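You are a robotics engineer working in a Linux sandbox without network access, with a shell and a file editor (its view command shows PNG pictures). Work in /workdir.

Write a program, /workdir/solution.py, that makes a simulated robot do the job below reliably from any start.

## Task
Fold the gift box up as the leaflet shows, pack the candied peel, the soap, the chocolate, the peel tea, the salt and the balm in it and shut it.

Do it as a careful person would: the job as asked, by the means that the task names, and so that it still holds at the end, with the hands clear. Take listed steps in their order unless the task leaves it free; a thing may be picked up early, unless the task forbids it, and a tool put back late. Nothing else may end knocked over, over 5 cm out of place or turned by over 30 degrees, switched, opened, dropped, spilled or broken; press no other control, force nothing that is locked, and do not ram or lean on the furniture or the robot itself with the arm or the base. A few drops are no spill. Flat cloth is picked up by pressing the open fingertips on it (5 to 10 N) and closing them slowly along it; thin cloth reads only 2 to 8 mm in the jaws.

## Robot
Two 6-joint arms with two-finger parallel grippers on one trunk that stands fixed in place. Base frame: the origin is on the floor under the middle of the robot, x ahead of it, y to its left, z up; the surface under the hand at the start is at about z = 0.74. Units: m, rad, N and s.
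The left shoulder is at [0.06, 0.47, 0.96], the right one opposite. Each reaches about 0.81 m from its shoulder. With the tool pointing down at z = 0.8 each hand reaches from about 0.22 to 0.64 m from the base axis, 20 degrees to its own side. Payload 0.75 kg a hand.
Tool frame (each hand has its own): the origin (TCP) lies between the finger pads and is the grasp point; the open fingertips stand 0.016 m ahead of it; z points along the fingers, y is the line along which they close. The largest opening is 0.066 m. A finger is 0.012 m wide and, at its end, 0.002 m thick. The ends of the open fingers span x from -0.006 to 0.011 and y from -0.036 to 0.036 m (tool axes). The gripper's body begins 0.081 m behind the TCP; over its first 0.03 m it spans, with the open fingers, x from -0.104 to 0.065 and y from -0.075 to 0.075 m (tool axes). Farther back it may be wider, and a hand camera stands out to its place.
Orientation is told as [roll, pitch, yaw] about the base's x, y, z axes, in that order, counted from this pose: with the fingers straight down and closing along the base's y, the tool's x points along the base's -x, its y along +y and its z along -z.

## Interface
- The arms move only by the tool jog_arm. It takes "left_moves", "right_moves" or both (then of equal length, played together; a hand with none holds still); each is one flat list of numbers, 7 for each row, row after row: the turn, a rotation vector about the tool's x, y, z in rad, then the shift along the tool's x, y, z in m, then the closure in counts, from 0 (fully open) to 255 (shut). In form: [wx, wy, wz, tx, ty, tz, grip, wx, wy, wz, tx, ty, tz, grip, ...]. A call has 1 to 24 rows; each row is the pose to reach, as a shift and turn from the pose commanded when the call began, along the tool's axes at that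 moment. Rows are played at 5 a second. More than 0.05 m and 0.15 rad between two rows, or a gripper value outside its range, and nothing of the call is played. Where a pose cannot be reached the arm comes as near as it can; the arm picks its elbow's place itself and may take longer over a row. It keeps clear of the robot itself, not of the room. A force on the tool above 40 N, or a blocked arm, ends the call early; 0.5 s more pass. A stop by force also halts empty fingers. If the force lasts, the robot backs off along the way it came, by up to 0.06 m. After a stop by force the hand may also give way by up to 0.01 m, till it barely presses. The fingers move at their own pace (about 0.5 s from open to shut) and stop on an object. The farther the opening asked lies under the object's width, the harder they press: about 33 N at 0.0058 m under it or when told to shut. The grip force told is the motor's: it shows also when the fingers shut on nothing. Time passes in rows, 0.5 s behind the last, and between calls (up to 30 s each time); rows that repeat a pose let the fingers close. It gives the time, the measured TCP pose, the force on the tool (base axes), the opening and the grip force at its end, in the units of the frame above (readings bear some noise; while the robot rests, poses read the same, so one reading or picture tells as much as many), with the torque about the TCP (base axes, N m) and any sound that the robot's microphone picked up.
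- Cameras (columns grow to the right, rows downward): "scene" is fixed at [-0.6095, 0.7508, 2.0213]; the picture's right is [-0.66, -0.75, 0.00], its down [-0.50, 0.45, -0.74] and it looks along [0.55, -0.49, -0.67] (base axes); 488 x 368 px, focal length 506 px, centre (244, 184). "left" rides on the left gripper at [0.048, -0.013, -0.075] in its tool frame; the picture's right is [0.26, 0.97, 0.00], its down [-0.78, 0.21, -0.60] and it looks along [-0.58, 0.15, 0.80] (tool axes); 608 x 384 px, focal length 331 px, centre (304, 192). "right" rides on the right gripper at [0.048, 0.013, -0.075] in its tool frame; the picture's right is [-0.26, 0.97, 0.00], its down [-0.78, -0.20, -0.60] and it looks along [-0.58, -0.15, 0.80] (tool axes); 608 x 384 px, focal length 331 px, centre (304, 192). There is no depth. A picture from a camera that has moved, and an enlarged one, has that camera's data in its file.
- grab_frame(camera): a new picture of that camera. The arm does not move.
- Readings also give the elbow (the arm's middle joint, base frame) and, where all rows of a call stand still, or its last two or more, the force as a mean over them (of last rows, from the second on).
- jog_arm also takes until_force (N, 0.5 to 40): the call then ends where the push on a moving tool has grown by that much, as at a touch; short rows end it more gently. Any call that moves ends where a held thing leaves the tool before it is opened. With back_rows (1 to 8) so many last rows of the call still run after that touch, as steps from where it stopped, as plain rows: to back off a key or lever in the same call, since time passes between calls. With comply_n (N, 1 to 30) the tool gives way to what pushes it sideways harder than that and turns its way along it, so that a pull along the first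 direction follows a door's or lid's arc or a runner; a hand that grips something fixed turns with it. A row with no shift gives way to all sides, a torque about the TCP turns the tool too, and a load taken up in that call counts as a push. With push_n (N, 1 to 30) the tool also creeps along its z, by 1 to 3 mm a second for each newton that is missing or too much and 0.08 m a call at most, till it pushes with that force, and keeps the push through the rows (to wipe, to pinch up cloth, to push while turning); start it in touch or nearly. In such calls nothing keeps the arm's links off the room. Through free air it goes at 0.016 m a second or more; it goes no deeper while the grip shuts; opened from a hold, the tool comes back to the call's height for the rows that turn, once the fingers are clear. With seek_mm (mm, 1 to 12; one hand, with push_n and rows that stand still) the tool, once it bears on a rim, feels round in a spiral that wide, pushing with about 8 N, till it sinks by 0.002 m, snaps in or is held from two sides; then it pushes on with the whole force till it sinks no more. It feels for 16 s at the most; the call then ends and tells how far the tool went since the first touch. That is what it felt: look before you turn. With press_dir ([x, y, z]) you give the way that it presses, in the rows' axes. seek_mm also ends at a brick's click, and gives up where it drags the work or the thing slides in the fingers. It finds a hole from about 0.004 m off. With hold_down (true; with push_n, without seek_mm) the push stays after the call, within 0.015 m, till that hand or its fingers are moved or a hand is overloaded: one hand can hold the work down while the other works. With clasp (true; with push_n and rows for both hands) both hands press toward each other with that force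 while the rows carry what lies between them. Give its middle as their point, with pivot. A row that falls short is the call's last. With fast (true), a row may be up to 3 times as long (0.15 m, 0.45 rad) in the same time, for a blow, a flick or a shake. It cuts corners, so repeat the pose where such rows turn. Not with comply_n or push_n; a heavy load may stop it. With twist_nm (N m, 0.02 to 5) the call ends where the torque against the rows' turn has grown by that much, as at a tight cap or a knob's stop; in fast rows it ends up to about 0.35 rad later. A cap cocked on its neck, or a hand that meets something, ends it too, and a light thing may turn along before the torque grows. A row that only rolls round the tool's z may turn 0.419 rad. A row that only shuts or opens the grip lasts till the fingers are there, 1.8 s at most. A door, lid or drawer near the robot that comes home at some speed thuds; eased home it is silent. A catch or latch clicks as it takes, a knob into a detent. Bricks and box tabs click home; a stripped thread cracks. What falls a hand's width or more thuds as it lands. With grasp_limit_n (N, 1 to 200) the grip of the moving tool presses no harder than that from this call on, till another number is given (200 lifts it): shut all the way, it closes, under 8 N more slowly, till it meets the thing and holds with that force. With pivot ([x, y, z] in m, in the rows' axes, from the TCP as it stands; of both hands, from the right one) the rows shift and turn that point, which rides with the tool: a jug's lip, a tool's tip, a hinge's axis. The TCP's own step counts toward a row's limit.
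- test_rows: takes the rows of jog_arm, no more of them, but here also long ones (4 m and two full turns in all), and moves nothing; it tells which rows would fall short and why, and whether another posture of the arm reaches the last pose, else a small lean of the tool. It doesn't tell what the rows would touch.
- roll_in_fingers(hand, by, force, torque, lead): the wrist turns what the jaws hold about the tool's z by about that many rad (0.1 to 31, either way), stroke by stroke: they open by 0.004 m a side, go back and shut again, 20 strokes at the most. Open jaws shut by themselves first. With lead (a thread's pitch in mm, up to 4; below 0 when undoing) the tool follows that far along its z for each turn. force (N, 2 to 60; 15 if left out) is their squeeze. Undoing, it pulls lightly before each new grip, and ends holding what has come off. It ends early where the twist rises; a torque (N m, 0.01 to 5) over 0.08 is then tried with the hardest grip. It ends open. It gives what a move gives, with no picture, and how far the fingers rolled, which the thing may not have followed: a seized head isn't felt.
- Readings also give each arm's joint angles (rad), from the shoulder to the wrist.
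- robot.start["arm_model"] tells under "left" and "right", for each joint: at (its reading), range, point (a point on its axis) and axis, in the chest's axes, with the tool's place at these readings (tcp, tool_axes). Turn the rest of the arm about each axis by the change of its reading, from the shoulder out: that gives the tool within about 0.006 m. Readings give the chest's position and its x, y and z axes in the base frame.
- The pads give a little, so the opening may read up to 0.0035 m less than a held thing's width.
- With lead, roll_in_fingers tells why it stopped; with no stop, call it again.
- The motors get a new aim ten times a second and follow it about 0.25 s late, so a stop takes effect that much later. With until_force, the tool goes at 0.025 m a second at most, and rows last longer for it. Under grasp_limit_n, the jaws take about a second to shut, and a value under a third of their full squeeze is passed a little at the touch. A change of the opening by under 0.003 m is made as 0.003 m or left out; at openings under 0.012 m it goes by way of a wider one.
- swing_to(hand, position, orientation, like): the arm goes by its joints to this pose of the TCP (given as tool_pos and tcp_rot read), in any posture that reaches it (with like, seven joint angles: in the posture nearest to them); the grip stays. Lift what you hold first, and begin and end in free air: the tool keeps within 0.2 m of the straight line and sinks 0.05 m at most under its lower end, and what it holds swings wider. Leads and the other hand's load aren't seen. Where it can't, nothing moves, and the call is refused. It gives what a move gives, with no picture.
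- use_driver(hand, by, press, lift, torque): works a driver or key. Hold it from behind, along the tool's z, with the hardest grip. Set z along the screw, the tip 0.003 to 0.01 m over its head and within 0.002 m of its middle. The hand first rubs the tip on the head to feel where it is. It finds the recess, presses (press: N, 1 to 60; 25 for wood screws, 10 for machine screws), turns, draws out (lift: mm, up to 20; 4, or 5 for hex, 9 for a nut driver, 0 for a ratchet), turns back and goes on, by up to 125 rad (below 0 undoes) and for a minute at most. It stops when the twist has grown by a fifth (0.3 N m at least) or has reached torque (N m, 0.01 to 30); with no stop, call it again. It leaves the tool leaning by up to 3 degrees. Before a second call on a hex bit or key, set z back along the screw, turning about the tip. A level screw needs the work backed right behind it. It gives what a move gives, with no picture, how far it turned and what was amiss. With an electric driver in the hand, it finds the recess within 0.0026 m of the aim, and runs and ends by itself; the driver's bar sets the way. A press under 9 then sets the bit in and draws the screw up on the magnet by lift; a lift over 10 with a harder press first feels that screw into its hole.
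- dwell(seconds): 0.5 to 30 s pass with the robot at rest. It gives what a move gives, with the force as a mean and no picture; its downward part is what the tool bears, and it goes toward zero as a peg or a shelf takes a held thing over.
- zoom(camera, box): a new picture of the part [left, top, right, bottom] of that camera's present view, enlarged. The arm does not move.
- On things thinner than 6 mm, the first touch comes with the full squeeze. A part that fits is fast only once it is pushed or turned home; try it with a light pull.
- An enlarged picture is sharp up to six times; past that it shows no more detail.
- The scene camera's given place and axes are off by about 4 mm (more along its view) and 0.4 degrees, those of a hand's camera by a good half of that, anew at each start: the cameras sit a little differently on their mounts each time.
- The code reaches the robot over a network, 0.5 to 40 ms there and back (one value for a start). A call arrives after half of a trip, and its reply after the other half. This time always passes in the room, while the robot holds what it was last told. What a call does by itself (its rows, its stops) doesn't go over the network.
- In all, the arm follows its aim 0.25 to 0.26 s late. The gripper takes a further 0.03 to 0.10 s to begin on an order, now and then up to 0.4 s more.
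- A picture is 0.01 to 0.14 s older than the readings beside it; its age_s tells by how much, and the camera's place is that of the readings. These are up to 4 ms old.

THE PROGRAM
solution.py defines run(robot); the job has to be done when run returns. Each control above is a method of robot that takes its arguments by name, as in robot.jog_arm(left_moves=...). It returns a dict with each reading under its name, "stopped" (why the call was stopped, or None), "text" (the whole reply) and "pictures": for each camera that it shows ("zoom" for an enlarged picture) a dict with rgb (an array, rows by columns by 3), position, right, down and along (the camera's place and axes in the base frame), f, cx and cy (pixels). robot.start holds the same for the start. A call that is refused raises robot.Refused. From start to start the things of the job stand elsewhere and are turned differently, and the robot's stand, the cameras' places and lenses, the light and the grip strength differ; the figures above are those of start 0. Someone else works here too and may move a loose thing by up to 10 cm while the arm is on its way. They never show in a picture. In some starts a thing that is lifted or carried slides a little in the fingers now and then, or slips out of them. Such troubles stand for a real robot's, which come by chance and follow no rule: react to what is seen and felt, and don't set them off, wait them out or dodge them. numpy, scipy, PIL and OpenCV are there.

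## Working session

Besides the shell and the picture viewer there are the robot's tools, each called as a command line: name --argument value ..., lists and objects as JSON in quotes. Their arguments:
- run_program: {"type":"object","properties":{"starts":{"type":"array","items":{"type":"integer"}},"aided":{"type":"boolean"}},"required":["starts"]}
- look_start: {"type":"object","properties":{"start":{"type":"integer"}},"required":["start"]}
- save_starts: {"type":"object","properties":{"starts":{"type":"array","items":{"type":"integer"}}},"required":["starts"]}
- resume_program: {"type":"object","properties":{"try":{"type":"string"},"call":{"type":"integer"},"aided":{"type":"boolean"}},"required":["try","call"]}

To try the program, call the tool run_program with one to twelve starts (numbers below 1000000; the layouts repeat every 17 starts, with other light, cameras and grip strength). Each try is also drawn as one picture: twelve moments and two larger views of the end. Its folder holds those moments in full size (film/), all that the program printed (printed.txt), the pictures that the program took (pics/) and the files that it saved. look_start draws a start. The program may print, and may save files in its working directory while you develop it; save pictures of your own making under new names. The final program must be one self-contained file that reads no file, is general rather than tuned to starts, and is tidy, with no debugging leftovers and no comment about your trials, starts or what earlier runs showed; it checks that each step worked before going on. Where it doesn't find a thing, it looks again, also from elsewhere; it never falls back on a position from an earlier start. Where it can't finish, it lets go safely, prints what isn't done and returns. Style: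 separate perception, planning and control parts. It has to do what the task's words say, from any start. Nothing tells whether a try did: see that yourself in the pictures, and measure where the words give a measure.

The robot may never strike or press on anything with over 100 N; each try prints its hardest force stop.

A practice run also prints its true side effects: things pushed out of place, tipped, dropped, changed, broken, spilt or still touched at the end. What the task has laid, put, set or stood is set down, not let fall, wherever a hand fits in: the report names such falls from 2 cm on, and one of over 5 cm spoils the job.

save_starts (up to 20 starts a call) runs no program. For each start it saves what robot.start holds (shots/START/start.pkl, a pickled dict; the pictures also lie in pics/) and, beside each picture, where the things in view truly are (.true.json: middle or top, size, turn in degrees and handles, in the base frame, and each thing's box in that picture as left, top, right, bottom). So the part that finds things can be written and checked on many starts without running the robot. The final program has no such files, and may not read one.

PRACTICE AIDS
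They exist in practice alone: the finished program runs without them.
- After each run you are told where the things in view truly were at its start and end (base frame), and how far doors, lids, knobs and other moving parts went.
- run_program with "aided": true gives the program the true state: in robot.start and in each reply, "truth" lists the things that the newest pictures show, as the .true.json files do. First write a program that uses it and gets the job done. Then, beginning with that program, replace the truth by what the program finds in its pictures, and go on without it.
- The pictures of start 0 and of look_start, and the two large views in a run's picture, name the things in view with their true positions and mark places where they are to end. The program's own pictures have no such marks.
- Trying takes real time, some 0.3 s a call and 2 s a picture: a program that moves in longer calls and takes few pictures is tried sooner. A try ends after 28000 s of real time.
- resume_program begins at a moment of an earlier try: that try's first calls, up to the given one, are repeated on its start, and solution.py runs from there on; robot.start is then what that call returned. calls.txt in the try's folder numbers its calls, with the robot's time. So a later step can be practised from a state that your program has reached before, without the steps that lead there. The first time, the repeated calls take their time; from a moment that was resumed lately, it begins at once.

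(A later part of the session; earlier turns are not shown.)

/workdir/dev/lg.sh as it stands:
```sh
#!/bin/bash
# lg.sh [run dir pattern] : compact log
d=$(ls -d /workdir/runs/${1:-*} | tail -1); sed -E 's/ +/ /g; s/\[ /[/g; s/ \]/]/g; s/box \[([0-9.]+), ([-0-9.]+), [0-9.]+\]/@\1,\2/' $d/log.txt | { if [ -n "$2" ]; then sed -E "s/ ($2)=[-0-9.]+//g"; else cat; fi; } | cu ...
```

run_program --starts '[202,205,206,207,208,209,210,211]' --aided true

```text
start 202: the program ran to its end; ended at 1257 s after 796 calls; force stops 0; side effects: none; picture: runs/095_start202/film.png
truly, at the start (base frame, m): gift box middle [0.409, 0.053, 0.741], turned -34.0 degrees; candied peel middle [0.326, -0.24, 0.749], turned -54.0 degrees; gift box inside top [0.41, 0.054, 0.743], turned -34.0 degrees; soap middle [0.411, -0.225, 0.749], turned -84.0 degrees; chocolate middle [0.552, -0.191, 0.748], turned -80.0 degrees; peel tea middle [0.384, -0.332, 0.749], turned -71.0 degrees; salt middle [0.457, -0.362, 0.749], turned -79.0 degrees; balm middle [0.539, -0.351, 0.748], turned -91.0 degrees; gift box left front ear middle [0.246, 0.033, 0.741], turned to -0.0 degrees (shut 90.0, open 0.0); gift box left side middle [0.306, 0.122, 0.741], turned to 0.0 degrees (shut 90.0, open 0.0); gift box front wall middle [0.347, -0.038, 0.741], turned to -0.0 degrees (shut 90.0, open 0.0); gift box wall top middle [0.33, -0.063, 0.741], turned to -0.0 degrees (shut 90.0, open 0.0); gift box inner wall middle [0.313, -0.088, 0.741], turned to -0.0 degrees (shut 90.0, open 0.0); gift box left back ear middle [0.366, 0.211, 0.741], turned to 0.0 degrees (shut 90.0, open 0.0); gift box back wall middle [0.47, 0.143, 0.741], turned to -0.0 degrees (shut 90.0, open 0.0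); gift box right front ear middle [0.451, -0.106, 0.741], turned to -0.0 degrees (shut 90.0, open 0.0)
truly, at the end (base frame, m): gift box middle [0.366, 0.017, 0.742], turned -2.0 degrees; candied peel middle [0.326, -0.24, 0.749], turned -54.0 degrees; gift box inside top [0.366, 0.018, 0.743], turned -2.0 degrees; soap middle [0.411, -0.225, 0.749], turned -84.0 degrees; chocolate middle [0.552, -0.191, 0.748], turned -80.0 degrees; peel tea middle [0.384, -0.332, 0.749], turned -71.0 degrees; salt middle [0.457, -0.362, 0.749], turned -79.0 degrees; balm middle [0.539, -0.351, 0.748], turned -91.0 degrees; gift box left back ear middle [0.3, 0.099, 0.772], turned to 87.4 degrees (shut 90.0, open 0.0); gift box left side middle [0.267, 0.021, 0.769], turned to 85.1 degrees (shut 90.0, open 0.0); gift box inner wall middle [0.362, -0.073, 0.8], turned to 74.1 degrees (shut 90.0, open 0.0); gift box left front ear middle [0.293, -0.06, 0.771], turned to 87.1 degrees (shut 90.0, open 0.0); gift box right back ear middle [0.437, 0.093, 0.77], turned to 86.6 degrees (shut 90.0, open 0.0); gift box back wall middle [0.371, 0.126, 0.742], turned to -0.7 degrees (shut 90.0, open 0.0); gift box right side middle [0.463, 0.012, 0.769], turned to 89.2 degrees (shut 90.0, open 0.0); gift box front wall middle [0.362, -0.082, 0.763], turned to 52.5 degrees (shut 90.0, open 0.0)
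truly, parts that move: gift box left front ear turns from 90 (shut) to 0 (open) degrees: -0 at the start, -22.2 to 155.8 on the way, 87.1 at the end; gift box left side turns from 90 (shut) to 0 (open) degrees: 0 at the start, 0 to 145.8 on the way, 85.1 at the end; gift box front wall turns from 90 (shut) to 0 (open) degrees: -0 at the start, -2.7 to 91.1 on the way, 52.5 at the end; gift box wall top turns from 90 (shut) to 0 (open) degrees: -0 at the start, -0.2 to 66.5 on the way, 35.4 at the end; gift box inner wall turns from 90 (shut) to 0 (open) degrees: -0 at the start, -0 to 132 on the way, 74.1 at the end; gift box left back ear turns from 90 (shut) to 0 (open) degrees: 0 at the start, -22.5 to 155.5 on the way, 87.4 at the end; gift box back wall turns from 90 (shut) to 0 (open) degrees: -0 at the start, -0.9 to 0.7 on the way, -0.7 at the end; gift box right front ear turns from 90 (shut) to 0 (open) degrees: -0 at the start, -41.9 to 154.4 on the way, 89.5 at the end
FAILED 796 the front wall would not lock

start 205: the program ran to its end; ended at 1259 s after 757 calls; force stops 1, the hardest at 40 N; side effects: none; picture: runs/095_start205/film.png
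truly, at the start (base frame, m): gift box middle [0.421, 0.021, 0.741], turned 11.0 degrees; candied peel middle [0.346, -0.233, 0.749], turned -97.0 degrees; gift box inside top [0.421, 0.022, 0.743], turned 11.0 degrees; soap middle [0.449, -0.249, 0.749], turned -114.0 degrees; chocolate middle [0.554, -0.25, 0.748], turned -62.0 degrees; peel tea middle [0.351, -0.367, 0.749], turned -64.0 degrees; salt middle [0.451, -0.364, 0.749], turned -63.0 degrees; balm middle [0.546, -0.335, 0.748], turned -86.0 degrees; gift box left side middle [0.299, -0.003, 0.741], turned to 0.0 degrees (shut 90.0, open 0.0); gift box left back ear middle [0.279, 0.103, 0.741], turned to 0.0 degrees (shut 90.0, open 0.0); gift box left front ear middle [0.32, -0.109, 0.741], turned to -0.0 degrees (shut 90.0, open 0.0); gift box back wall middle [0.4, 0.128, 0.741], turned to -0.0 degrees (shut 90.0, open 0.0); gift box front wall middle [0.442, -0.087, 0.741], turned to -0.0 degrees (shut 90.0, open 0.0); gift box wall top middle [0.448, -0.117, 0.741], turned to -0.0 degrees (shut 90.0, open 0.0); gift box left lid wing middle [0.269, 0.212, 0.741], turned to 0.0 degrees (shut 90.0, open 0.0); gift box inner wall middle [0.453, -0.147, 0.741], turned to -0.0 degrees (shut 90.0, open 0.0)
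truly, at the end (base frame, m): gift box middle [0.358, 0.019, 0.742], turned 0.0 degrees; candied peel middle [0.346, -0.233, 0.749], turned -97.0 degrees; gift box inside top [0.358, 0.021, 0.743], turned 0.0 degrees; soap middle [0.449, -0.249, 0.749], turned -114.0 degrees; chocolate middle [0.554, -0.25, 0.748], turned -62.0 degrees; peel tea middle [0.351, -0.367, 0.749], turned -64.0 degrees; salt middle [0.451, -0.364, 0.749], turned -63.0 degrees; balm middle [0.546, -0.335, 0.748], turned -86.0 degrees; gift box left back ear middle [0.29, 0.099, 0.769], turned to 87.1 degrees (shut 90.0, open 0.0); gift box left side middle [0.261, 0.019, 0.769], turned to 89.3 degrees (shut 90.0, open 0.0); gift box inner wall middle [0.358, -0.071, 0.801], turned to 73.4 degrees (shut 90.0, open 0.0); gift box left front ear middle [0.291, -0.059, 0.769], turned to 91.0 degrees (shut 90.0, open 0.0); gift box right back ear middle [0.425, 0.099, 0.77], turned to 86.7 degrees (shut 90.0, open 0.0); gift box back wall middle [0.358, 0.128, 0.742], turned to 0.0 degrees (shut 90.0, open 0.0); gift box right side middle [0.455, 0.019, 0.769], turned to 88.9 degrees (shut 90.0, open 0.0); gift box front wall middle [0.358, -0.079, 0.763], turned to 52.5 degrees (shut 90.0, open 0.0)
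truly, parts that move: gift box left side turns from 90 (shut) to 0 (open) degrees: 0 at the start, 0 to 150 on the way, 89.3 at the end; gift box left back ear turns from 90 (shut) to 0 (open) degrees: 0 at the start, -35.8 to 155 on the way, 87.1 at the end; gift box left front ear turns from 90 (shut) to 0 (open) degrees: -0 at the start, -35.4 to 154.6 on the way, 91 at the end; gift box back wall turns from 90 (shut) to 0 (open) degrees: -0 at the start, -0.9 to 0.8 on the way, 0 at the end; gift box front wall turns from 90 (shut) to 0 (open) degrees: -0 at the start, -4.6 to 91.2 on the way, 52.5 at the end; gift box wall top turns from 90 (shut) to 0 (open) degrees: -0 at the start, -0.3 to 60.6 on the way, 34.3 at the end; gift box left lid wing turns from 90 (shut) to 0 (open) degrees: 0 at the start, 0 to 1 on the way, 1 at the end; gift box inner wall turns from 90 (shut) to 0 (open) degrees: -0 at the start, -0 to 131 on the way, 73.4 at the end
FAILED 757 the front wall would not lock

start 206: the program ran to its end; ended at 1896 s after 1251 calls; force stops 5, the hardest at 43 N; side effects: none; picture: runs/095_start206/film.png
truly, at the start (base frame, m): gift box middle [0.44, 0.025, 0.741], turned -17.0 degrees; candied peel middle [0.309, -0.199, 0.749], turned -111.0 degrees; gift box inside top [0.44, 0.027, 0.743], turned -17.0 degrees; soap middle [0.463, -0.271, 0.749], turned -102.0 degrees; chocolate middle [0.562, -0.198, 0.748], turned -105.0 degrees; peel tea middle [0.315, -0.298, 0.749], turned -112.0 degrees; salt middle [0.437, -0.386, 0.749], turned -81.0 degrees; balm middle [0.535, -0.369, 0.748], turned -60.0 degrees; gift box left side middle [0.321, 0.061, 0.741], turned to 0.0 degrees (shut 90.0, open 0.0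); gift box left front ear middle [0.29, -0.042, 0.741], turned to -0.0 degrees (shut 90.0, open 0.0); gift box front wall middle [0.409, -0.079, 0.741], turned to -0.0 degrees (shut 90.0, open 0.0); gift box wall top middle [0.4, -0.109, 0.741], turned to -0.0 degrees (shut 90.0, open 0.0); gift box left back ear middle [0.352, 0.164, 0.741], turned to 0.0 degrees (shut 90.0, open 0.0); gift box back wall middle [0.471, 0.13, 0.741], turned to -0.0 degrees (shut 90.0, open 0.0); gift box inner wall middle [0.391, -0.138, 0.741], turned to -0.0 degrees (shut 90.0, open 0.0); gift box right side middle [0.559, -0.01, 0.741], turned to 0.0 degrees (shut 90.0, open 0.0)
truly, at the end (base frame, m): gift box middle [0.361, -0.02, 0.741], turned 0.0 degrees; candied peel middle [0.416, -0.048, 0.752], turned -180.0 degrees; gift box inside top [0.361, -0.019, 0.743], turned 0.0 degrees; soap middle [0.304, -0.049, 0.752], turned 180.0 degrees; chocolate middle [0.358, 0.012, 0.751], turned -180.0 degrees; peel tea middle [0.419, 0.01, 0.752], turned 153.0 degrees; salt middle [0.306, 0.008, 0.752], turned -94.0 degrees; balm middle [0.365, -0.041, 0.751], turned -72.0 degrees; gift box wall top middle [0.36, -0.099, 0.797], turned to 79.1 degrees (shut 90.0, open 0.0); gift box front wall middle [0.36, -0.102, 0.769], turned to 89.6 degrees (shut 90.0, open 0.0); gift box inner wall middle [0.36, -0.095, 0.771], turned to 100.1 degrees (shut 90.0, open 0.0); gift box back wall middle [0.361, 0.062, 0.769], turned to 87.8 degrees (shut 90.0, open 0.0); gift box left back ear middle [0.294, 0.058, 0.769], turned to 89.9 degrees (shut 90.0, open 0.0); gift box right back ear middle [0.429, 0.057, 0.769], turned to 89.8 degrees (shut 90.0, open 0.0); gift box lid middle [0.361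, -0.013, 0.795], turned to 93.6 degrees (shut 90.0, open 0.0); gift box left side middle [0.264, -0.02, 0.769], turned to 89.5 degrees (shut 90.0, open 0.0)
truly, parts that move: gift box left side turns from 90 (shut) to 0 (open) degrees: 0 at the start, 0 to 146 on the way, 89.5 at the end; gift box left front ear turns from 90 (shut) to 0 (open) degrees: -0 at the start, -22.9 to 155.2 on the way, 89.6 at the end; gift box front wall turns from 90 (shut) to 0 (open) degrees: -0 at the start, -2.6 to 90.5 on the way, 89.6 at the end; gift box wall top turns from 90 (shut) to 0 (open) degrees: -0 at the start, -0.2 to 80.8 on the way, 79.1 at the end; gift box left back ear turns from 90 (shut) to 0 (open) degrees: 0 at the start, -23.2 to 155.1 on the way, 89.9 at the end; gift box back wall turns from 90 (shut) to 0 (open) degrees: -0 at the start, -1 to 90.5 on the way, 87.8 at the end; gift box inner wall turns from 90 (shut) to 0 (open) degrees: -0 at the start, -0 to 132.4 on the way, 100.1 at the end; gift box right side turns from 90 (shut) to 0 (open) degrees: 0 at the start, 0 to 150.5 on the way, 88.8 at the end

start 207: the program ran to its end; ended at 1835 s after 1207 calls; force stops 1, the hardest at 42 N; side effects: none; picture: runs/095_start207/film.png
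truly, at the start (base frame, m): gift box middle [0.419, 0.076, 0.741], turned -19.0 degrees; candied peel middle [0.336, -0.234, 0.749], turned -115.0 degrees; gift box inside top [0.42, 0.078, 0.743], turned -19.0 degrees; soap middle [0.477, -0.219, 0.749], turned -124.0 degrees; chocolate middle [0.555, -0.181, 0.748], turned -68.0 degrees; peel tea middle [0.368, -0.338, 0.749], turned -103.0 degrees; salt middle [0.475, -0.369, 0.749], turned -107.0 degrees; balm middle [0.556, -0.395, 0.748], turned -84.0 degrees; gift box front wall middle [0.384, -0.027, 0.741], turned to -0.0 degrees (shut 90.0, open 0.0); gift box left front ear middle [0.267, 0.015, 0.741], turned to -0.0 degrees (shut 90.0, open 0.0); gift box wall top middle [0.374, -0.056, 0.741], turned to -0.0 degrees (shut 90.0, open 0.0); gift box left side middle [0.302, 0.117, 0.741], turned to 0.0 degrees (shut 90.0, open 0.0); gift box inner wall middle [0.364, -0.085, 0.741], turned to -0.0 degrees (shut 90.0, open 0.0); gift box right front ear middle [0.501, -0.066, 0.741], turned to -0.0 degrees (shut 90.0, open 0.0); gift box back wall middle [0.455, 0.18, 0.741], turned to -0.0 degrees (shut 90.0, open 0.0); gift box right side middle [0.537, 0.036, 0.741], turned to 0.0 degrees (shut 90.0, open 0.0)
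truly, at the end (base frame, m): gift box middle [0.356, -0.018, 0.741], turned 0.0 degrees; candied peel middle [0.415, -0.041, 0.752], turned -180.0 degrees; gift box inside top [0.356, -0.017, 0.743], turned 0.0 degrees; soap middle [0.3, -0.045, 0.752], turned -180.0 degrees; chocolate middle [0.555, -0.181, 0.748], turned -68.0 degrees; peel tea middle [0.368, -0.338, 0.749], turned -103.0 degrees; salt middle [0.475, -0.369, 0.749], turned -107.0 degrees; balm middle [0.556, -0.395, 0.748], turned -84.0 degrees; gift box lid flap middle [0.356, 0.202, 0.917], turned to 46.2 degrees (shut 90.0, open 0.0); gift box right side middle [0.453, -0.018, 0.769], turned to 88.9 degrees (shut 90.0, open 0.0); gift box wall top middle [0.356, -0.097, 0.797], turned to 81.8 degrees (shut 90.0, open 0.0); gift box front wall middle [0.356, -0.1, 0.769], turned to 89.5 degrees (shut 90.0, open 0.0); gift box inner wall middle [0.356, -0.093, 0.77], turned to 97.4 degrees (shut 90.0, open 0.0); gift box leaflet middle [0.733, -0.034, 0.873], turned -100.0 degrees; gift box lid middle [0.356, 0.155, 0.836], turned to 9.0 degrees (shut 90.0, open 0.0); gift box right back ear middle [0.424, 0.06, 0.77], turned to 90.1 degrees (shut 90.0, open 0.0)
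truly, parts that move: gift box front wall turns from 90 (shut) to 0 (open) degrees: -0 at the start, -3.1 to 90.5 on the way, 89.5 at the end; gift box left front ear turns from 90 (shut) to 0 (open) degrees: -0 at the start, -32.1 to 156.2 on the way, 89.6 at the end; gift box wall top turns from 90 (shut) to 0 (open) degrees: -0 at the start, -0.2 to 83.5 on the way, 81.8 at the end; gift box left side turns from 90 (shut) to 0 (open) degrees: 0 at the start, 0 to 149.2 on the way, 89.2 at the end; gift box inner wall turns from 90 (shut) to 0 (open) degrees: -0 at the start, -0 to 132.3 on the way, 97.4 at the end; gift box right front ear turns from 90 (shut) to 0 (open) degrees: -0 at the start, -41.6 to 150.3 on the way, 89.6 at the end; gift box back wall turns from 90 (shut) to 0 (open) degrees: -0 at the start, -1 to 90.5 on the way, 40.6 at the end; gift box right side turns from 90 (shut) to 0 (open) degrees: 0 at the start, 0 to 151.5 on the way, 88.9 at the end
FAILED 1207 not all gifts could be packed

start 208: the program ran to its end; ended at 1276 s after 813 calls; force stops 2, the hardest at 40 N; side effects: none; picture: runs/095_start208/film.png
truly, at the start (base frame, m): gift box middle [0.423, 0.055, 0.741], turned 22.0 degrees; candied peel middle [0.307, -0.187, 0.749], turned -95.0 degrees; gift box inside top [0.422, 0.057, 0.743], turned 22.0 degrees; soap middle [0.443, -0.245, 0.749], turned -67.0 degrees; chocolate middle [0.544, -0.182, 0.748], turned -108.0 degrees; peel tea middle [0.327, -0.365, 0.749], turned -91.0 degrees; salt middle [0.472, -0.333, 0.749], turned -110.0 degrees; balm middle [0.607, -0.383, 0.748], turned -98.0 degrees; gift box left side middle [0.307, 0.009, 0.741], turned to 0.0 degrees (shut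 90.0, open 0.0); gift box left back ear middle [0.268, 0.109, 0.741], turned to 0.0 degrees (shut 90.0, open 0.0); gift box left front ear middle [0.347, -0.091, 0.741], turned to -0.0 degrees (shut 90.0, open 0.0); gift box back wall middle [0.382, 0.157, 0.741], turned to -0.0 degrees (shut 90.0, open 0.0); gift box front wall middle [0.463, -0.046, 0.741], turned to -0.0 degrees (shut 90.0, open 0.0); gift box wall top middle [0.474, -0.075, 0.741], turned to -0.0 degrees (shut 90.0, open 0.0); gift box left lid wing middle [0.237, 0.214, 0.741], turned to 0.0 degrees (shut 90.0, open 0.0); gift box inner wall middle [0.486, -0.103, 0.741], turned to -0.0 degrees (shut 90.0, open 0.0)
truly, at the end (base frame, m): gift box middle [0.45, 0.022, 0.742], turned -5.0 degrees; candied peel middle [0.307, -0.187, 0.749], turned -95.0 degrees; gift box inside top [0.451, 0.024, 0.743], turned -5.0 degrees; soap middle [0.443, -0.245, 0.749], turned -67.0 degrees; chocolate middle [0.544, -0.182, 0.748], turned -108.0 degrees; peel tea middle [0.327, -0.365, 0.749], turned -91.0 degrees; salt middle [0.472, -0.333, 0.749], turned -110.0 degrees; balm middle [0.607, -0.383, 0.748], turned -98.0 degrees; gift box right lid wing middle [0.581, 0.229, 0.742], turned to 0.1 degrees (shut 90.0, open 0.0); gift box lid flap middle [0.477, 0.334, 0.742], turned to 0.1 degrees (shut 90.0, open 0.0); gift box lid middle [0.468, 0.235, 0.741], turned to 0.0 degrees (shut 90.0, open 0.0); gift box right back ear middle [0.524, 0.096, 0.77], turned to 86.5 degrees (shut 90.0, open 0.0); gift box back wall middle [0.46, 0.131, 0.742], turned to -0.0 degrees (shut 90.0, open 0.0); gift box left lid wing middle [0.376, 0.246, 0.763], turned to 86.9 degrees (shut 90.0, open 0.0); gift box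 left back ear middle [0.39, 0.107, 0.77], turned to 86.7 degrees (shut 90.0, open 0.0); gift box right side middle [0.547, 0.014, 0.769], turned to 89.0 degrees (shut 90.0, open 0.0)
truly, parts that move: gift box left side turns from 90 (shut) to 0 (open) degrees: 0 at the start, 0 to 149.5 on the way, 89 at the end; gift box left back ear turns from 90 (shut) to 0 (open) degrees: 0 at the start, -33.9 to 154.8 on the way, 86.7 at the end; gift box left front ear turns from 90 (shut) to 0 (open) degrees: -0 at the start, -33.5 to 155.1 on the way, 89.6 at the end; gift box back wall turns from 90 (shut) to 0 (open) degrees: -0 at the start, -1 to 0.4 on the way, -0 at the end; gift box front wall turns from 90 (shut) to 0 (open) degrees: -0 at the start, -2.4 to 90.6 on the way, 89.5 at the end; gift box wall top turns from 90 (shut) to 0 (open) degrees: -0 at the start, -0.2 to 85.4 on the way, 83.8 at the end; gift box left lid wing turns from 90 (shut) to 0 (open) degrees: 0 at the start, 0 to 148.3 on the way, 86.9 at the end; gift box inner wall turns from 90 (shut) to 0 (open) degrees: -0 at the start, -0 to 134 on the way, 95.4 at the end
FAILED 813 the right lid wing would not fold

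start 209: the program ran to its end; ended at 1411 s after 869 calls; force stops 3, the hardest at 42 N; side effects: none; picture: runs/095_start209/film.png
truly, at the start (base frame, m): gift box middle [0.437, 0.055, 0.741], turned -17.0 degrees; candied peel middle [0.417, -0.326, 0.749], turned -83.0 degrees; gift box inside top [0.437, 0.056, 0.743], turned -17.0 degrees; soap middle [0.416, -0.241, 0.749], turned -87.0 degrees; chocolate middle [0.527, -0.213, 0.748], turned -124.0 degrees; peel tea middle [0.304, -0.327, 0.749], turned -110.0 degrees; salt middle [0.482, -0.343, 0.749], turned -89.0 degrees; balm middle [0.474, -0.428, 0.748], turned -95.0 degrees; gift box left front ear middle [0.286, -0.011, 0.741], turned to -0.0 degrees (shut 90.0, open 0.0); gift box front wall middle [0.404, -0.049, 0.741], turned to -0.0 degrees (shut 90.0, open 0.0); gift box wall top middle [0.395, -0.079, 0.741], turned to -0.0 degrees (shut 90.0, open 0.0); gift box left side middle [0.318, 0.092, 0.741], turned to 0.0 degrees (shut 90.0, open 0.0); gift box inner wall middle [0.386, -0.108, 0.741], turned to -0.0 degrees (shut 90.0, open 0.0); gift box left back ear middle [0.351, 0.195, 0.741], turned to 0.0 degrees (shut 90.0, open 0.0); gift box right front ear middle [0.523, -0.085, 0.741], turned to -0.0 degrees (shut 90.0, open 0.0); gift box back wall middle [0.469, 0.159, 0.741], turned to -0.0 degrees (shut 90.0, open 0.0)
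truly, at the end (base frame, m): gift box middle [0.447, 0.017, 0.742], turned -11.0 degrees; candied peel middle [0.417, -0.326, 0.749], turned -83.0 degrees; gift box inside top [0.447, 0.018, 0.743], turned -11.0 degrees; soap middle [0.416, -0.241, 0.749], turned -87.0 degrees; chocolate middle [0.527, -0.213, 0.748], turned -124.0 degrees; peel tea middle [0.304, -0.327, 0.749], turned -110.0 degrees; salt middle [0.482, -0.343, 0.749], turned -89.0 degrees; balm middle [0.474, -0.428, 0.748], turned -95.0 degrees; gift box left lid wing middle [0.397, 0.247, 0.763], turned to 89.0 degrees (shut 90.0, open 0.0); gift box lid middle [0.487, 0.226, 0.741], turned to 0.0 degrees (shut 90.0, open 0.0); gift box left back ear middle [0.395, 0.108, 0.77], turned to 86.6 degrees (shut 90.0, open 0.0); gift box lid flap middle [0.506, 0.324, 0.742], turned to 0.1 degrees (shut 90.0, open 0.0); gift box back wall middle [0.467, 0.124, 0.742], turned to -0.1 degrees (shut 90.0, open 0.0); gift box left side middle [0.351, 0.035, 0.769], turned to 88.7 degrees (shut 90.0, open 0.0); gift box right back ear middle [0.528, 0.082, 0.77], turned to 86.9 degrees (shut 90.0, open 0.0); gift box right lid wing middle [0.599, 0.208, 0.742], turned to 0.4 degrees (shut 90.0, open 0.0)
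truly, parts that move: gift box left front ear turns from 90 (shut) to 0 (open) degrees: -0 at the start, -39.6 to 154.8 on the way, 89.6 at the end; gift box front wall turns from 90 (shut) to 0 (open) degrees: -0 at the start, -3.2 to 90.5 on the way, 89.6 at the end; gift box wall top turns from 90 (shut) to 0 (open) degrees: -0 at the start, -0.1 to 81.4 on the way, 79.8 at the end; gift box left side turns from 90 (shut) to 0 (open) degrees: 0 at the start, 0 to 151 on the way, 88.7 at the end; gift box inner wall turns from 90 (shut) to 0 (open) degrees: -0 at the start, -0 to 133.5 on the way, 99.3 at the end; gift box left back ear turns from 90 (shut) to 0 (open) degrees: 0 at the start, -40 to 155.2 on the way, 86.6 at the end; gift box right front ear turns from 90 (shut) to 0 (open) degrees: -0 at the start, -38.2 to 151.8 on the way, 90 at the end; gift box back wall turns from 90 (shut) to 0 (open) degrees: -0 at the start, -0.7 to 0.7 on the way, -0.1 at the end
FAILED 869 the left hand could not get a view of its work

start 210: the program ran to its end; ended at 1371 s after 859 calls; force stops 0; side effects: none; picture: runs/095_start210/film.png
truly, at the start (base frame, m): gift box middle [0.462, 0.044, 0.741], turned 3.0 degrees; candied peel middle [0.327, -0.249, 0.749], turned -100.0 degrees; gift box inside top [0.462, 0.046, 0.743], turned 3.0 degrees; soap middle [0.422, -0.281, 0.749], turned -116.0 degrees; chocolate middle [0.522, -0.21, 0.748], turned -70.0 degrees; salt middle [0.478, -0.36, 0.749], turned -120.0 degrees; balm middle [0.564, -0.335, 0.748], turned -72.0 degrees; gift box left side middle [0.338, 0.039, 0.741], turned to 0.0 degrees (shut 90.0, open 0.0); gift box left front ear middle [0.343, -0.069, 0.741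], turned to -0.0 degrees (shut 90.0, open 0.0); gift box left back ear middle [0.333, 0.146, 0.741], turned to 0.0 degrees (shut 90.0, open 0.0); gift box inner wall middle [0.47, -0.126, 0.741], turned to -0.0 degrees (shut 90.0, open 0.0); gift box front wall middle [0.467, -0.065, 0.741], turned to -0.0 degrees (shut 90.0, open 0.0); gift box wall top middle [0.468, -0.096, 0.741], turned to -0.0 degrees (shut 90.0, open 0.0); gift box back wall middle [0.457, 0.154, 0.741], turned to -0.0 degrees (shut 90.0, open 0.0); gift box left lid wing middle [0.339, 0.256, 0.741], turned to 0.0 degrees (shut 90.0, open 0.0); gift box lid middle [0.452, 0.258, 0.741], turned to 0.0 degrees (shut 90.0, open 0.0)
truly, at the end (base frame, m): gift box middle [0.359, 0.081, 0.742], turned -7.0 degrees; candied peel middle [0.327, -0.249, 0.749], turned -100.0 degrees; gift box inside top [0.359, 0.083, 0.743], turned -7.0 degrees; soap middle [0.422, -0.281, 0.749], turned -116.0 degrees; chocolate middle [0.522, -0.21, 0.748], turned -70.0 degrees; peel tea middle [0.313, -0.406, 0.749], turned -65.0 degrees; salt middle [0.478, -0.36, 0.749], turned -120.0 degrees; balm middle [0.564, -0.335, 0.748], turned -72.0 degrees; gift box inner wall middle [0.346, -0.021, 0.8], turned to 76.0 degrees (shut 90.0, open 0.0); gift box left front ear middle [0.282, 0.013, 0.77], turned to 91.1 degrees (shut 90.0, open 0.0); gift box left side middle [0.262, 0.093, 0.769], turned to 88.4 degrees (shut 90.0, open 0.0); gift box front wall middle [0.347, -0.02, 0.76], turned to 41.3 degrees (shut 90.0, open 0.0); gift box right front ear middle [0.416, -0.004, 0.769], turned to 90.5 degrees (shut 90.0, open 0.0); gift box left back ear middle [0.301, 0.169, 0.77], turned to 87.4 degrees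 (shut 90.0, open 0.0); gift box right side middle [0.455, 0.07, 0.769], turned to 89.6 degrees (shut 90.0, open 0.0); gift box right back ear middle [0.435, 0.152, 0.769], turned to 87.1 degrees (shut 90.0, open 0.0)
truly, parts that move: gift box left side turns from 90 (shut) to 0 (open) degrees: 0 at the start, 0 to 147.4 on the way, 88.4 at the end; gift box left front ear turns from 90 (shut) to 0 (open) degrees: -0 at the start, -26.8 to 155 on the way, 91.1 at the end; gift box left back ear turns from 90 (shut) to 0 (open) degrees: 0 at the start, -27.1 to 155.1 on the way, 87.4 at the end; gift box inner wall turns from 90 (shut) to 0 (open) degrees: -0 at the start, -0 to 130.3 on the way, 76 at the end; gift box front wall turns from 90 (shut) to 0 (open) degrees: -0 at the start, -1 to 91.2 on the way, 41.3 at the end; gift box wall top turns from 90 (shut) to 0 (open) degrees: -0 at the start, -0.4 to 53.6 on the way, 27.5 at the end; gift box back wall turns from 90 (shut) to 0 (open) degrees: -0 at the start, -1.2 to 0.2 on the way, 0 at the end; gift box left lid wing turns from 90 (shut) to 0 (open) degrees: 0 at the start, 0 to 0 on the way, 0 at the end
FAILED 859 the front wall would not lock

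start 211: the program ran to its end; ended at 2106 s after 1437 calls; force stops 12, the hardest at 41 N; side effects: none; picture: runs/095_start211/film.png
truly, at the start (base frame, m): gift box middle [0.458, 0.067, 0.741], turned 0.0 degrees; candied peel middle [0.298, -0.204, 0.749], turned -103.0 degrees; gift box inside top [0.458, 0.069, 0.743], turned 0.0 degrees; soap middle [0.438, -0.287, 0.749], turned -113.0 degrees; chocolate middle [0.573, -0.278, 0.748], turned -107.0 degrees; peel tea middle [0.328, -0.335, 0.749], turned -109.0 degrees; salt middle [0.45, -0.369, 0.749], turned -99.0 degrees; balm middle [0.543, -0.412, 0.748], turned -53.0 degrees; gift box left front ear middle [0.333, -0.04, 0.741], turned to -0.0 degrees (shut 90.0, open 0.0); gift box left side middle [0.334, 0.068, 0.741], turned to 0.0 degrees (shut 90.0, open 0.0); gift box front wall middle [0.457, -0.042, 0.741], turned to -0.0 degrees (shut 90.0, open 0.0); gift box wall top middle [0.457, -0.073, 0.741], turned to -0.0 degrees (shut 90.0, open 0.0); gift box inner wall middle [0.457, -0.103, 0.741], turned to -0.0 degrees (shut 90.0, open 0.0); gift box left back ear middle [0.334, 0.175, 0.741], turned to 0.0 degrees (shut 90.0, open 0.0); gift box back wall middle [0.458, 0.176, 0.741], turned to -0.0 degrees (shut 90.0, open 0.0); gift box right front ear middle [0.581, -0.041, 0.741], turned to -0.0 degrees (shut 90.0, open 0.0)
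truly, at the end (base frame, m): gift box middle [0.369, -0.019, 0.741], turned 0.0 degrees; candied peel middle [0.427, -0.046, 0.752], turned -178.0 degrees; gift box inside top [0.369, -0.017, 0.743], turned 0.0 degrees; soap middle [0.316, -0.05, 0.752], turned -178.0 degrees; chocolate middle [0.368, 0.013, 0.751], turned -180.0 degrees; peel tea middle [0.427, 0.01, 0.752], turned -78.0 degrees; salt middle [0.315, 0.008, 0.752], turned -114.0 degrees; gift box wall top middle [0.369, -0.097, 0.797], turned to 78.0 degrees (shut 90.0, open 0.0); gift box front wall middle [0.369, -0.101, 0.769], turned to 89.6 degrees (shut 90.0, open 0.0); gift box inner wall middle [0.369, -0.094, 0.771], turned to 101.1 degrees (shut 90.0, open 0.0); gift box back wall middle [0.368, 0.063, 0.769], turned to 88.8 degrees (shut 90.0, open 0.0); gift box left back ear middle [0.301, 0.059, 0.769], turned to 89.5 degrees (shut 90.0, open 0.0); gift box right back ear middle [0.436, 0.06, 0.769], turned to 89.6 degrees (shut 90.0, open 0.0); gift box lid middle [0.368, -0.013, 0.797], turned to 90.9 degrees (shut 90.0, open 0.0); gift box left lid wing middle [0.256, -0.017, 0.803], turned to -18.0 degrees (shut 90.0, open 0.0); gift box left side middle [0.272, -0.019, 0.769], turned to 89.2 degrees (shut 90.0, open 0.0)
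truly, parts that move: gift box left front ear turns from 90 (shut) to 0 (open) degrees: -0 at the start, -35.7 to 154.7 on the way, 89.6 at the end; gift box left side turns from 90 (shut) to 0 (open) degrees: 0 at the start, 0 to 150.1 on the way, 89.2 at the end; gift box front wall turns from 90 (shut) to 0 (open) degrees: -0 at the start, -2.9 to 90.6 on the way, 89.6 at the end; gift box wall top turns from 90 (shut) to 0 (open) degrees: -0 at the start, -0.2 to 80 on the way, 78 at the end; gift box inner wall turns from 90 (shut) to 0 (open) degrees: -0 at the start, -0 to 135.7 on the way, 101.1 at the end; gift box left back ear turns from 90 (shut) to 0 (open) degrees: 0 at the start, -36.1 to 154.6 on the way, 89.5 at the end; gift box back wall turns from 90 (shut) to 0 (open) degrees: -0 at the start, -0.7 to 90.5 on the way, 88.8 at the end; gift box right front ear turns from 90 (shut) to 0 (open) degrees: -0 at the start, -42.7 to 150.8 on the way, 89.6 at the end
```

```bash
cd /workdir; for s in 202 205 210; do echo == $s; dev/lg.sh 095_start$s 'RBE|LBE' | sed -n '/front held/,$p' | grep -v "left the tool\|squeeze 30\|squeeze 14\|squeeze 8\|formed \[8\|formed \[13\|formed \[25\|ready" | awk '!(/squeeze 5/ && (c++%4))' | head -32 | cut -c1-200; done
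```

```text
== 202
[513] front held: (358.2,25.0,0.6) RS=90 LS=88 RFE=90 LFE=87 IW=58 sh=0.99 | @0.354,0.024 y0 t0 RS=89 LS=87.4 RFE=86.8 LFE=87 IW=56.1
[525] gripped: L w=0.0 sq=20 F=19 e=[-0. -0.1 -0.3] R w=2.6 sq=25 F=2 e=[-1.5 -0.9 -1.5] | 
[531] raised: L w=0.0 sq=20 F=17 e=[0.6 -0.3 -0.4] R w=1.9 sq=25 F=19 e=[-1.9 -0.4 -5.3] | 
[537] front raised: (359.3,24.2,0.8) RS=90 LS=88 RFE=90 LFE=86 FW=39 IW=43 sh=0.95 | @0.355,0.023 y0 t0 RS=88.7 LS=87.2 RFE=88.1 LFE=87.6 IW=50.7
[546] up [359.3 27.2 13.7]: L w=0.0 sq=20 F=19 e=[1.4 0.6 -0.2] R w=65.9 sq=1 F=18 e=[1.2 -1. 3.4] | 
[552] formed [60 120]: L w=0.0 sq=20 F=24 e=[3.5 2. -0.4] R w=13.3 sq=25 F=18 e=[0.5 5.6 4.7] | 
[554] squeezed: L w=0.0 sq=20 F=24 e=[3.7 2. -0.5] R w=10.7 sq=21 F=14 e=[0.7 4.1 4.6] | 
[560] seen: L w=65.9 sq=0 F=9 e=[-0.1 0.8 0.5] R w=8.1 sq=25 F=8 e=[-1.1 0.9 1.] | 
 TEXT 570 left hand out of reach, approached as fa row 1 (row 1: the arm would meet the robot's body; short by 0.019 m and 0.035 rad)
[570] MISSED the left hand met something: (363.7,31.2,1.3) RS=89 LS=88 RFE=90 LFE=90 FW=93 WT=40 IW=128 sh=0.96 | @0.361,0.03 y1 t0 RS=88.9 LS=88.1 RFE=90 LFE=90 FW=90.5 WT=60 IW=119.5
[582] front: (366.2,29.9,0.0) RS=89 LS=90 RFE=90 LFE=90 FW=53 WT=34 IW=73 sh=0.87 | @0.364,0.028 y0 t0 LS=87.3 LFE=88.3 FW=51.9 WT=33.4 IW=74.1
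[589] gripped: L w=2.2 sq=16 F=5 e=[-2.7 3.3 -4.2] | 
[603] front held: (354.5,23.7,-0.1) RS=90 LS=88 RFE=90 LFE=90 FW=52 WT=34 IW=73 sh=0.95 | @0.35,0.023 y-1 t0 RS=88.8 LS=87.4 RFE=89.5 WT=33.4 IW=73.9
[608] up [354.6 25.4 -2.3]: L w=0.0 sq=0 F=23 e=[1.1 0.1 0.1] R w=65.9 sq=1 F=18 e=[2. -2. -2.4] | 
[615] formed [60 120]: L w=0.0 sq=0 F=22 e=[1.9 0.7 -0.] R w=9.2 sq=11 F=17 e=[-1.6 0.9 -2.6] | 
[617] squeezed: L w=0.0 sq=0 F=21 e=[1.9 0.7 -0.] R w=8.1 sq=24 F=8 e=[-1.6 0.6 -2.5] | 
[623] seen: L w=65.9 sq=0 F=7 e=[0.7 -0.4 0.4] R w=8.1 sq=24 F=8 e=[-0.2 -0.1 0.1] | 
 TEXT 628 left hand out of reach, approached as fa row 3 (row 3: the arm would meet the robot's body; short by 0.008 m and 0.017 rad)
[628] MISSED the left hand met something: (355.7,25.0,0.8) RS=90 LS=88 RFE=90 LFE=88 FW=94 WT=39 IW=128 sh=0.96 | @0.352,0.023 y0 t0 RS=88.8 LS=87.9 RFE=90 LFE=90 FW=90.5 WT=59.8 IW=119.8
[640] front: (367.3,-4.0,-8.8) RS=88 LS=88 RFE=90 LFE=88 FW=53 WT=34 IW=72 sh=0.80 | @0.364,-0.007 y-9 t0 LS=87.1 LFE=88.3 FW=51.9 WT=33 IW=74
[647] gripped: L w=2.2 sq=16 F=5 e=[-0.6 2.6 -2.4] | 
[660] front held: (356.6,22.4,-0.3) RS=90 LS=88 RFE=90 LFE=88 FW=53 WT=35 IW=73 sh=0.96 | @0.352,0.022 y-1 t0 RS=88.8 LS=87.4 RFE=89.5 WT=33 IW=74
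[665] up [356.6 26.9 -5.1]: L w=0.0 sq=0 F=22 e=[1.3 0.1 -0.1] R w=65.9 sq=0 F=22 e=[0.4 0.2 6.9] | 
[670] formed [60 120]: L w=0.0 sq=0 F=24 e=[4.5 3. -0.1] R w=10.0 sq=4 F=26 e=[9.1 6.5 26.6] | 
[672] squeezed: L w=0.0 sq=0 F=24 e=[4.6 3. -0.] R w=8.5 sq=25 F=24 e=[9.2 6.1 26.5] | 
[677] seen: L w=65.9 sq=0 F=8 e=[-0.3 0.6 1.6] R w=0.0 sq=20 F=6 e=[0.8 2.7 5.3] | 
 TEXT 690 left hand out of reach, approached as fa row 1 (row 1: the arm would meet the robot's body; short by 0.022 m and 0.052 rad)
[690] MISSED the left hand met something: (362.3,0.9,2.8) RS=91 LS=87 RFE=90 LFE=89 FW=94 WT=40 IW=128 sh=0.84 | @0.358,0.026 y2 t0 RS=90 LS=89.9 RFE=90.5 LFE=91.7 FW=54.7 WT=40 IW=80.5
[700] front: (353.0,55.9,-1.5) RS=90 LS=89 RFE=90 LFE=89 FW=52 WT=34 IW=74 sh=0.94 | @0.35,0.053 y-2 t0 RS=90 LS=87.4 RFE=90.2 LFE=91.4 FW=52.5 WT=34 IW=74.1
[711] gripped: L w=2.2 sq=15 F=8 e=[-0.5 2.7 -2.7] | 
[724] front held: (357.4,23.3,0.4) RS=91 LS=88 RFE=90 LFE=89 FW=53 WT=35 IW=74 sh=0.96 | @0.353,0.022 y0 t0 RS=90 LS=87.4 RFE=90.2 WT=34 IW=74
[729] up [357.4 26.1 6.5]: L w=0.0 sq=4 F=21 e=[0.8 -0.8 -0.2] R w=65.9 sq=1 F=18 e=[2.6 -1.1 3.6] | 
== 205
[486] front held: (353.8,25.3,0.1) RS=89 LS=90 RFE=90 LFE=87 IW=56 sh=1.00 | @0.354,0.022 y-1 t0 RS=88.5 LS=90 RFE=86.7 LFE=86.8
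[499] gripped: L w=0.0 sq=3 F=21 e=[0.4 -0.2 -0.3] R w=2.0 sq=24 F=4 e=[-1.3 1.6 -1.4] | 
[505] raised: L w=0.0 sq=3 F=20 e=[1.2 -0.9 0.4] R w=2.0 sq=24 F=8 e=[-3.9 0.5 -3.9] | 
[511] front raised: (355.5,24.4,0.4) RS=89 LS=89 RFE=90 LFE=86 FW=38 IW=49 sh=0.99 | @0.356,0.021 y0 t0 RS=88.3 LS=89.2 RFE=87.9 LFE=88.2 IW=50.4
[517] up [355.5 27.8 7.1]: L w=0.0 sq=3 F=20 e=[2.1 -0.4 -0.3] R w=66.0 sq=0 F=19 e=[1.3 -0.7 2.8] | 
[523] formed [60 120]: L w=0.0 sq=3 F=21 e=[3.4 0.7 -0.2] R w=13.2 sq=20 F=16 e=[-0.1 4.4 2.4] | 
[525] squeezed: L w=0.0 sq=3 F=21 e=[3.5 0.6 -0.2] R w=12.2 sq=17 F=18 e=[-0.3 4. 2.3] | 
[531] seen: L w=65.6 sq=0 F=8 e=[0. 0.6 1.4] R w=11.2 sq=15 F=12 e=[-0. 0.5 0.4] | 
 TEXT 542 left hand out of reach, approached as fa row 1 (row 1: the arm would meet the robot's body; short by 0.017 m and 0.035 rad)
[542] MISSED the left hand met something: (359.1,28.1,1.7) RS=90 LS=90 RFE=90 LFE=90 FW=93 WT=40 IW=128 sh=0.93 | @0.362,0.027 y1 t0 RS=89.3 LS=89.6 RFE=90 LFE=90 FW=90.5 WT=60 IW=119.5
[554] front: (360.0,39.5,2.6) RS=90 LS=90 RFE=90 LFE=90 FW=53 WT=34 IW=72 sh=0.88 | @0.362,0.034 y2 t0 LS=88.7 LFE=88.3 FW=52 WT=33.6 IW=73.4
[560] gripped: L w=2.2 sq=15 F=5 e=[-0.7 0.7 -0.9] | 
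[573] front held: (355.7,22.2,0.6) RS=90 LS=90 RFE=90 LFE=90 FW=53 WT=34 IW=73 sh=0.90 | @0.356,0.02 y0 t0 RS=89.3 LS=89.8 RFE=89.3 WT=33.6 IW=73.3
[578] up [355.7 25.8 10.5]: L w=0.0 sq=4 F=21 e=[0.9 -1. 0.2] R w=66.0 sq=0 F=18 e=[3.3 -0.3 3.5] | 
[583] formed [60 120]: L w=0.0 sq=5 F=23 e=[1.2 -0.6 0.2] R w=13.0 sq=11 F=20 e=[16.5 4. 25.3] | 
[585] squeezed: L w=0.0 sq=4 F=22 e=[1.4 -0.3 0.2] R w=0.0 sq=18 F=20 e=[17.1 4. 27.8] | 
[585] MISSED the front wall is not between the fingers: (355.7,25.8,0.6) RS=90 LS=90 RFE=90 LFE=90 FW=53 WT=34 IW=73 sh=0.90 | @0.357,0.021 y1 t0 RS=89.9 RFE=107.3 FW=91.1 WT=55.2 IW=56.1
[594] front: (356.8,24.4,0.8) RS=90 LS=91 RFE=90 LFE=90 FW=55 WT=32 IW=70 sh=0.89 | @0.358,0.02 y1 t0 RS=90 LS=89.8 LFE=91 WT=33.8 IW=70.7
[600] front held: (358.3,21.1,1.4) RS=91 LS=91 RFE=90 LFE=90 FW=54 WT=33 IW=72 sh=0.95 | @0.359,0.019 y1 t0 RS=90 LS=89.8 RFE=90.4 WT=33.8 IW=70.7
[605] up [358.2 25.4 23.6]: L w=0.0 sq=4 F=23 e=[1.8 -0.4 -0.1] R w=66.0 sq=0 F=20 e=[-1.3 0.3 2.8] | 
[610] formed [60 120]: L w=0.0 sq=4 F=22 e=[2.8 0.8 0.1] R w=10.6 sq=9 F=20 e=[-2.4 2.8 -0.9] | 
[612] squeezed: L w=0.0 sq=4 F=22 e=[2.9 0.8 0.1] R w=8.4 sq=18 F=19 e=[-2.2 2. -1.1] | 
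[617] seen: L w=65.6 sq=0 F=9 e=[0.9 0.7 0.9] R w=8.4 sq=17 F=5 e=[-0. 0. 0.1] | 
 TEXT 626 left hand out of reach, approached as fa row 1 (row 1: the arm would meet the robot's body; short by 0.01 m and 0.017 rad)
[626] MISSED the left hand met something: (361.3,24.6,2.8) RS=91 LS=89 RFE=90 LFE=89 FW=94 WT=40 IW=128 sh=0.90 | @0.362,0.022 y2 t0 RS=89.7 LS=89.5 RFE=90 LFE=90 FW=90.5 WT=60.2 IW=119.3
 STOP 633 stopped in row 3 (left hand): the force on the tool passed its limit at 40 N (the readings
[641] front: (363.8,25.1,1.5) RS=90 LS=89 RFE=90 LFE=89 FW=55 WT=34 IW=72 sh=0.88 | @0.365,0.02 y1 t0 RS=89.6 LS=87.5 LFE=88.4 WT=34.1 IW=73.4
[647] front held: (364.9,22.4,2.0) RS=90 LS=89 RFE=90 LFE=89 FW=53 WT=34 IW=73 sh=0.93 | @0.366,0.02 y1 t0 RS=89.6 LS=87.5 RFE=89.4 WT=34.1 IW=73.4
[653] up [364.8 25.7 34.3]: L w=0.0 sq=9 F=21 e=[1.6 -0.8 -0.] R w=66.0 sq=0 F=18 e=[-0.1 -0.5 3.] | 
[658] formed [60 120]: L w=0.0 sq=9 F=23 e=[3.1 0.8 0.1] R w=10.0 sq=10 F=19 e=[-2.6 2.8 -1.6] | 
[660] squeezed: L w=0.0 sq=9 F=21 e=[3.3 0.9 0.1] R w=8.4 sq=21 F=6 e=[-2.2 2.5 -1.6] | 
[665] seen: L w=65.6 sq=0 F=8 e=[1.2 0.2 1.5] R w=8.4 sq=20 F=3 e=[1. 1.4 0.2] | 
== 210
[507] front held: (353.3,23.1,-0.3) RS=89 LS=89 RFE=90 LFE=87 IW=54 sh=0.99 | @0.352,0.026 y0 t0 RS=89 LS=88.4 RFE=86.1 LFE=86.2
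[517] gripped: L w=0.0 sq=8 F=22 e=[3.1 -0.2 -0.5] R w=2.0 sq=20 F=7 e=[0.6 -0.2 -0.7] | 
[522] raised: L w=0.0 sq=9 F=21 e=[2.9 -0.3 -0.6] R w=2.0 sq=19 F=18 e=[2.5 -3.8 -3.2] | 
[528] front raised: (353.8,22.5,-0.4) RS=89 LS=88 RFE=90 LFE=86 FW=38 IW=57 sh=0.98 | @0.352,0.026 y0 t0 RS=88.5 LS=87.8 RFE=87.9 WT=1.5 IW=52
[533] up [353.8 24.4 -7.3]: L w=0.0 sq=9 F=22 e=[3.2 -0.3 -0.8] R w=66.0 sq=0 F=16 e=[0.3 -1.8 -1.7] | 
[539] formed [60 120]: L w=0.0 sq=8 F=18 e=[3.9 0.7 -0.5] R w=15.2 sq=16 F=13 e=[0.8 4.1 3.6] | 
[541] squeezed: L w=0.0 sq=8 F=18 e=[3.9 0.7 -0.5] R w=14.8 sq=15 F=15 e=[0.7 4. 3.5] | 
[547] seen: L w=66.0 sq=0 F=8 e=[0. 0.7 -0.9] R w=14.0 sq=14 F=3 e=[0.2 0.8 0.6] | 
 TEXT 557 left hand out of reach, approached as fa row 1 (row 1: the arm would meet the robot's body; short by 0.009 m and 0.017 rad)
[557] MISSED the left hand met something: (355.6,25.1,0.3) RS=90 LS=89 RFE=90 LFE=90 FW=90 WT=40 IW=128 sh=0.94 | @0.353,0.03 y1 t0 RS=89.6 LS=89.5 RFE=90 LFE=90 FW=90.5 WT=48.7 IW=124
[569] front: (354.9,39.1,1.6) RS=90 LS=90 RFE=90 LFE=90 FW=53 WT=32 IW=71 sh=0.87 | @0.354,0.041 y2 t0 LS=88.4 LFE=88.5 FW=52.1 WT=27.7 IW=76.1
[579] gripped: L w=2.0 sq=20 F=10 e=[-1.1 1.5 -4.3] | 
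[592] front held: (355.2,23.3,0.1) RS=90 LS=90 RFE=90 LFE=90 FW=52 WT=33 IW=71 sh=0.96 | @0.353,0.026 y0 t0 RS=89.6 LS=88.4 RFE=89.4 WT=27.7 IW=76
[598] up [355.2 26.4 1.8]: L w=0.0 sq=12 F=21 e=[2.4 0.8 -0.4] R w=66.0 sq=0 F=17 e=[2.8 -0.7 3.7] | 
[603] formed [60 120]: L w=0.0 sq=12 F=22 e=[2.8 1.3 -0.3] R w=13.6 sq=10 F=21 e=[14.7 4.8 26.1] | 
[605] squeezed: L w=0.0 sq=12 F=21 e=[2.8 1.4 -0.3] R w=12.0 sq=20 F=20 e=[14.8 4.3 26.2] | 
[610] seen: L w=66.0 sq=0 F=8 e=[0.7 -0.5 -1.4] R w=0.0 sq=16 F=3 e=[-0.3 1.8 5.1] | 
 TEXT 622 left hand out of reach, approached as fa row 1 (row 1: the arm would meet the robot's body; short by 0.012 m and 0.035 rad)
[622] MISSED the left hand met something: (357.1,1.1,1.2) RS=91 LS=88 RFE=90 LFE=90 FW=92 WT=41 IW=128 sh=0.85 | @0.363,0.092 y-8 t0 RS=89.6 LS=88.4 RFE=90.4 LFE=85.6 FW=32.7 WT=27.6 IW=76.4
 TEXT 624 left hand out of reach, approached as fa row 1 (row 1: the arm would meet the robot's body; short by 0.015 m and 0.0 rad)
[632] front: (366.8,89.6,-9.1) RS=92 LS=88 RFE=90 LFE=90 FW=50 WT=32 IW=72 sh=0.95 | @0.364,0.095 y-9 t0 RS=89.6 LS=88.4 RFE=90.4 LFE=85.6 FW=41.3 WT=27.6 IW=76
[643] gripped: L w=2.0 sq=20 F=4 e=[-0.2 2.5 -3.6] | 
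[658] front held: (355.1,25.6,-0.0) RS=90 LS=89 RFE=90 LFE=90 FW=41 WT=31 IW=72 sh=0.97 | @0.354,0.029 y0 t0 RS=89.6 LS=88.2 RFE=90.4 WT=27.6 IW=75.9
[664] up [355.1 28.7 -0.6]: L w=0.0 sq=12 F=20 e=[2.7 0.7 0.2] R w=66.0 sq=0 F=17 e=[0.7 -0.8 3.7] | 
[669] formed [60 120]: L w=0.0 sq=12 F=21 e=[3.2 1.4 0.1] R w=13.6 sq=11 F=21 e=[14.8 5.4 26.3] | 
[671] squeezed: L w=0.0 sq=12 F=21 e=[3.3 1.5 0.1] R w=11.6 sq=20 F=21 e=[14.7 4.9 26.4] | 
[676] seen: L w=66.0 sq=0 F=9 e=[0.2 0.1 2.] R w=0.0 sq=16 F=7 e=[0.4 1.4 4.2] | 
 TEXT 689 left hand out of reach, approached as fa row 1 (row 1: the arm would meet the robot's body; short by 0.016 m and 0.035 rad)
[689] MISSED the left hand met something: (357.3,3.9,1.3) RS=91 LS=88 RFE=90 LFE=90 FW=92 WT=41 IW=128 sh=0.84 | @0.353,0.081 y-4 t0 RS=89.3 LS=88.4 RFE=90.5 LFE=85.4 FW=38.6 WT=27.7 IW=76.6
[699] front: (356.6,83.3,-6.3) RS=92 LS=88 RFE=90 LFE=90 FW=50 WT=33 IW=73 sh=0.86 | @0.353,0.089 y-6 t0 RS=89.3 LS=88.4 RFE=90.5 LFE=85.4 FW=41.3 WT=27.7 IW=76
[707] gripped: L w=2.0 sq=17 F=3 e=[-0.5 1.5 -2.4] | 
[720] front held: (355.4,27.4,0.3) RS=90 LS=91 RFE=91 LFE=90 FW=41 WT=31 IW=73 sh=0.97 | @0.354,0.031 y1 t0 RS=89.3 LS=88.1 RFE=90.5 WT=27.7 IW=75.9
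```

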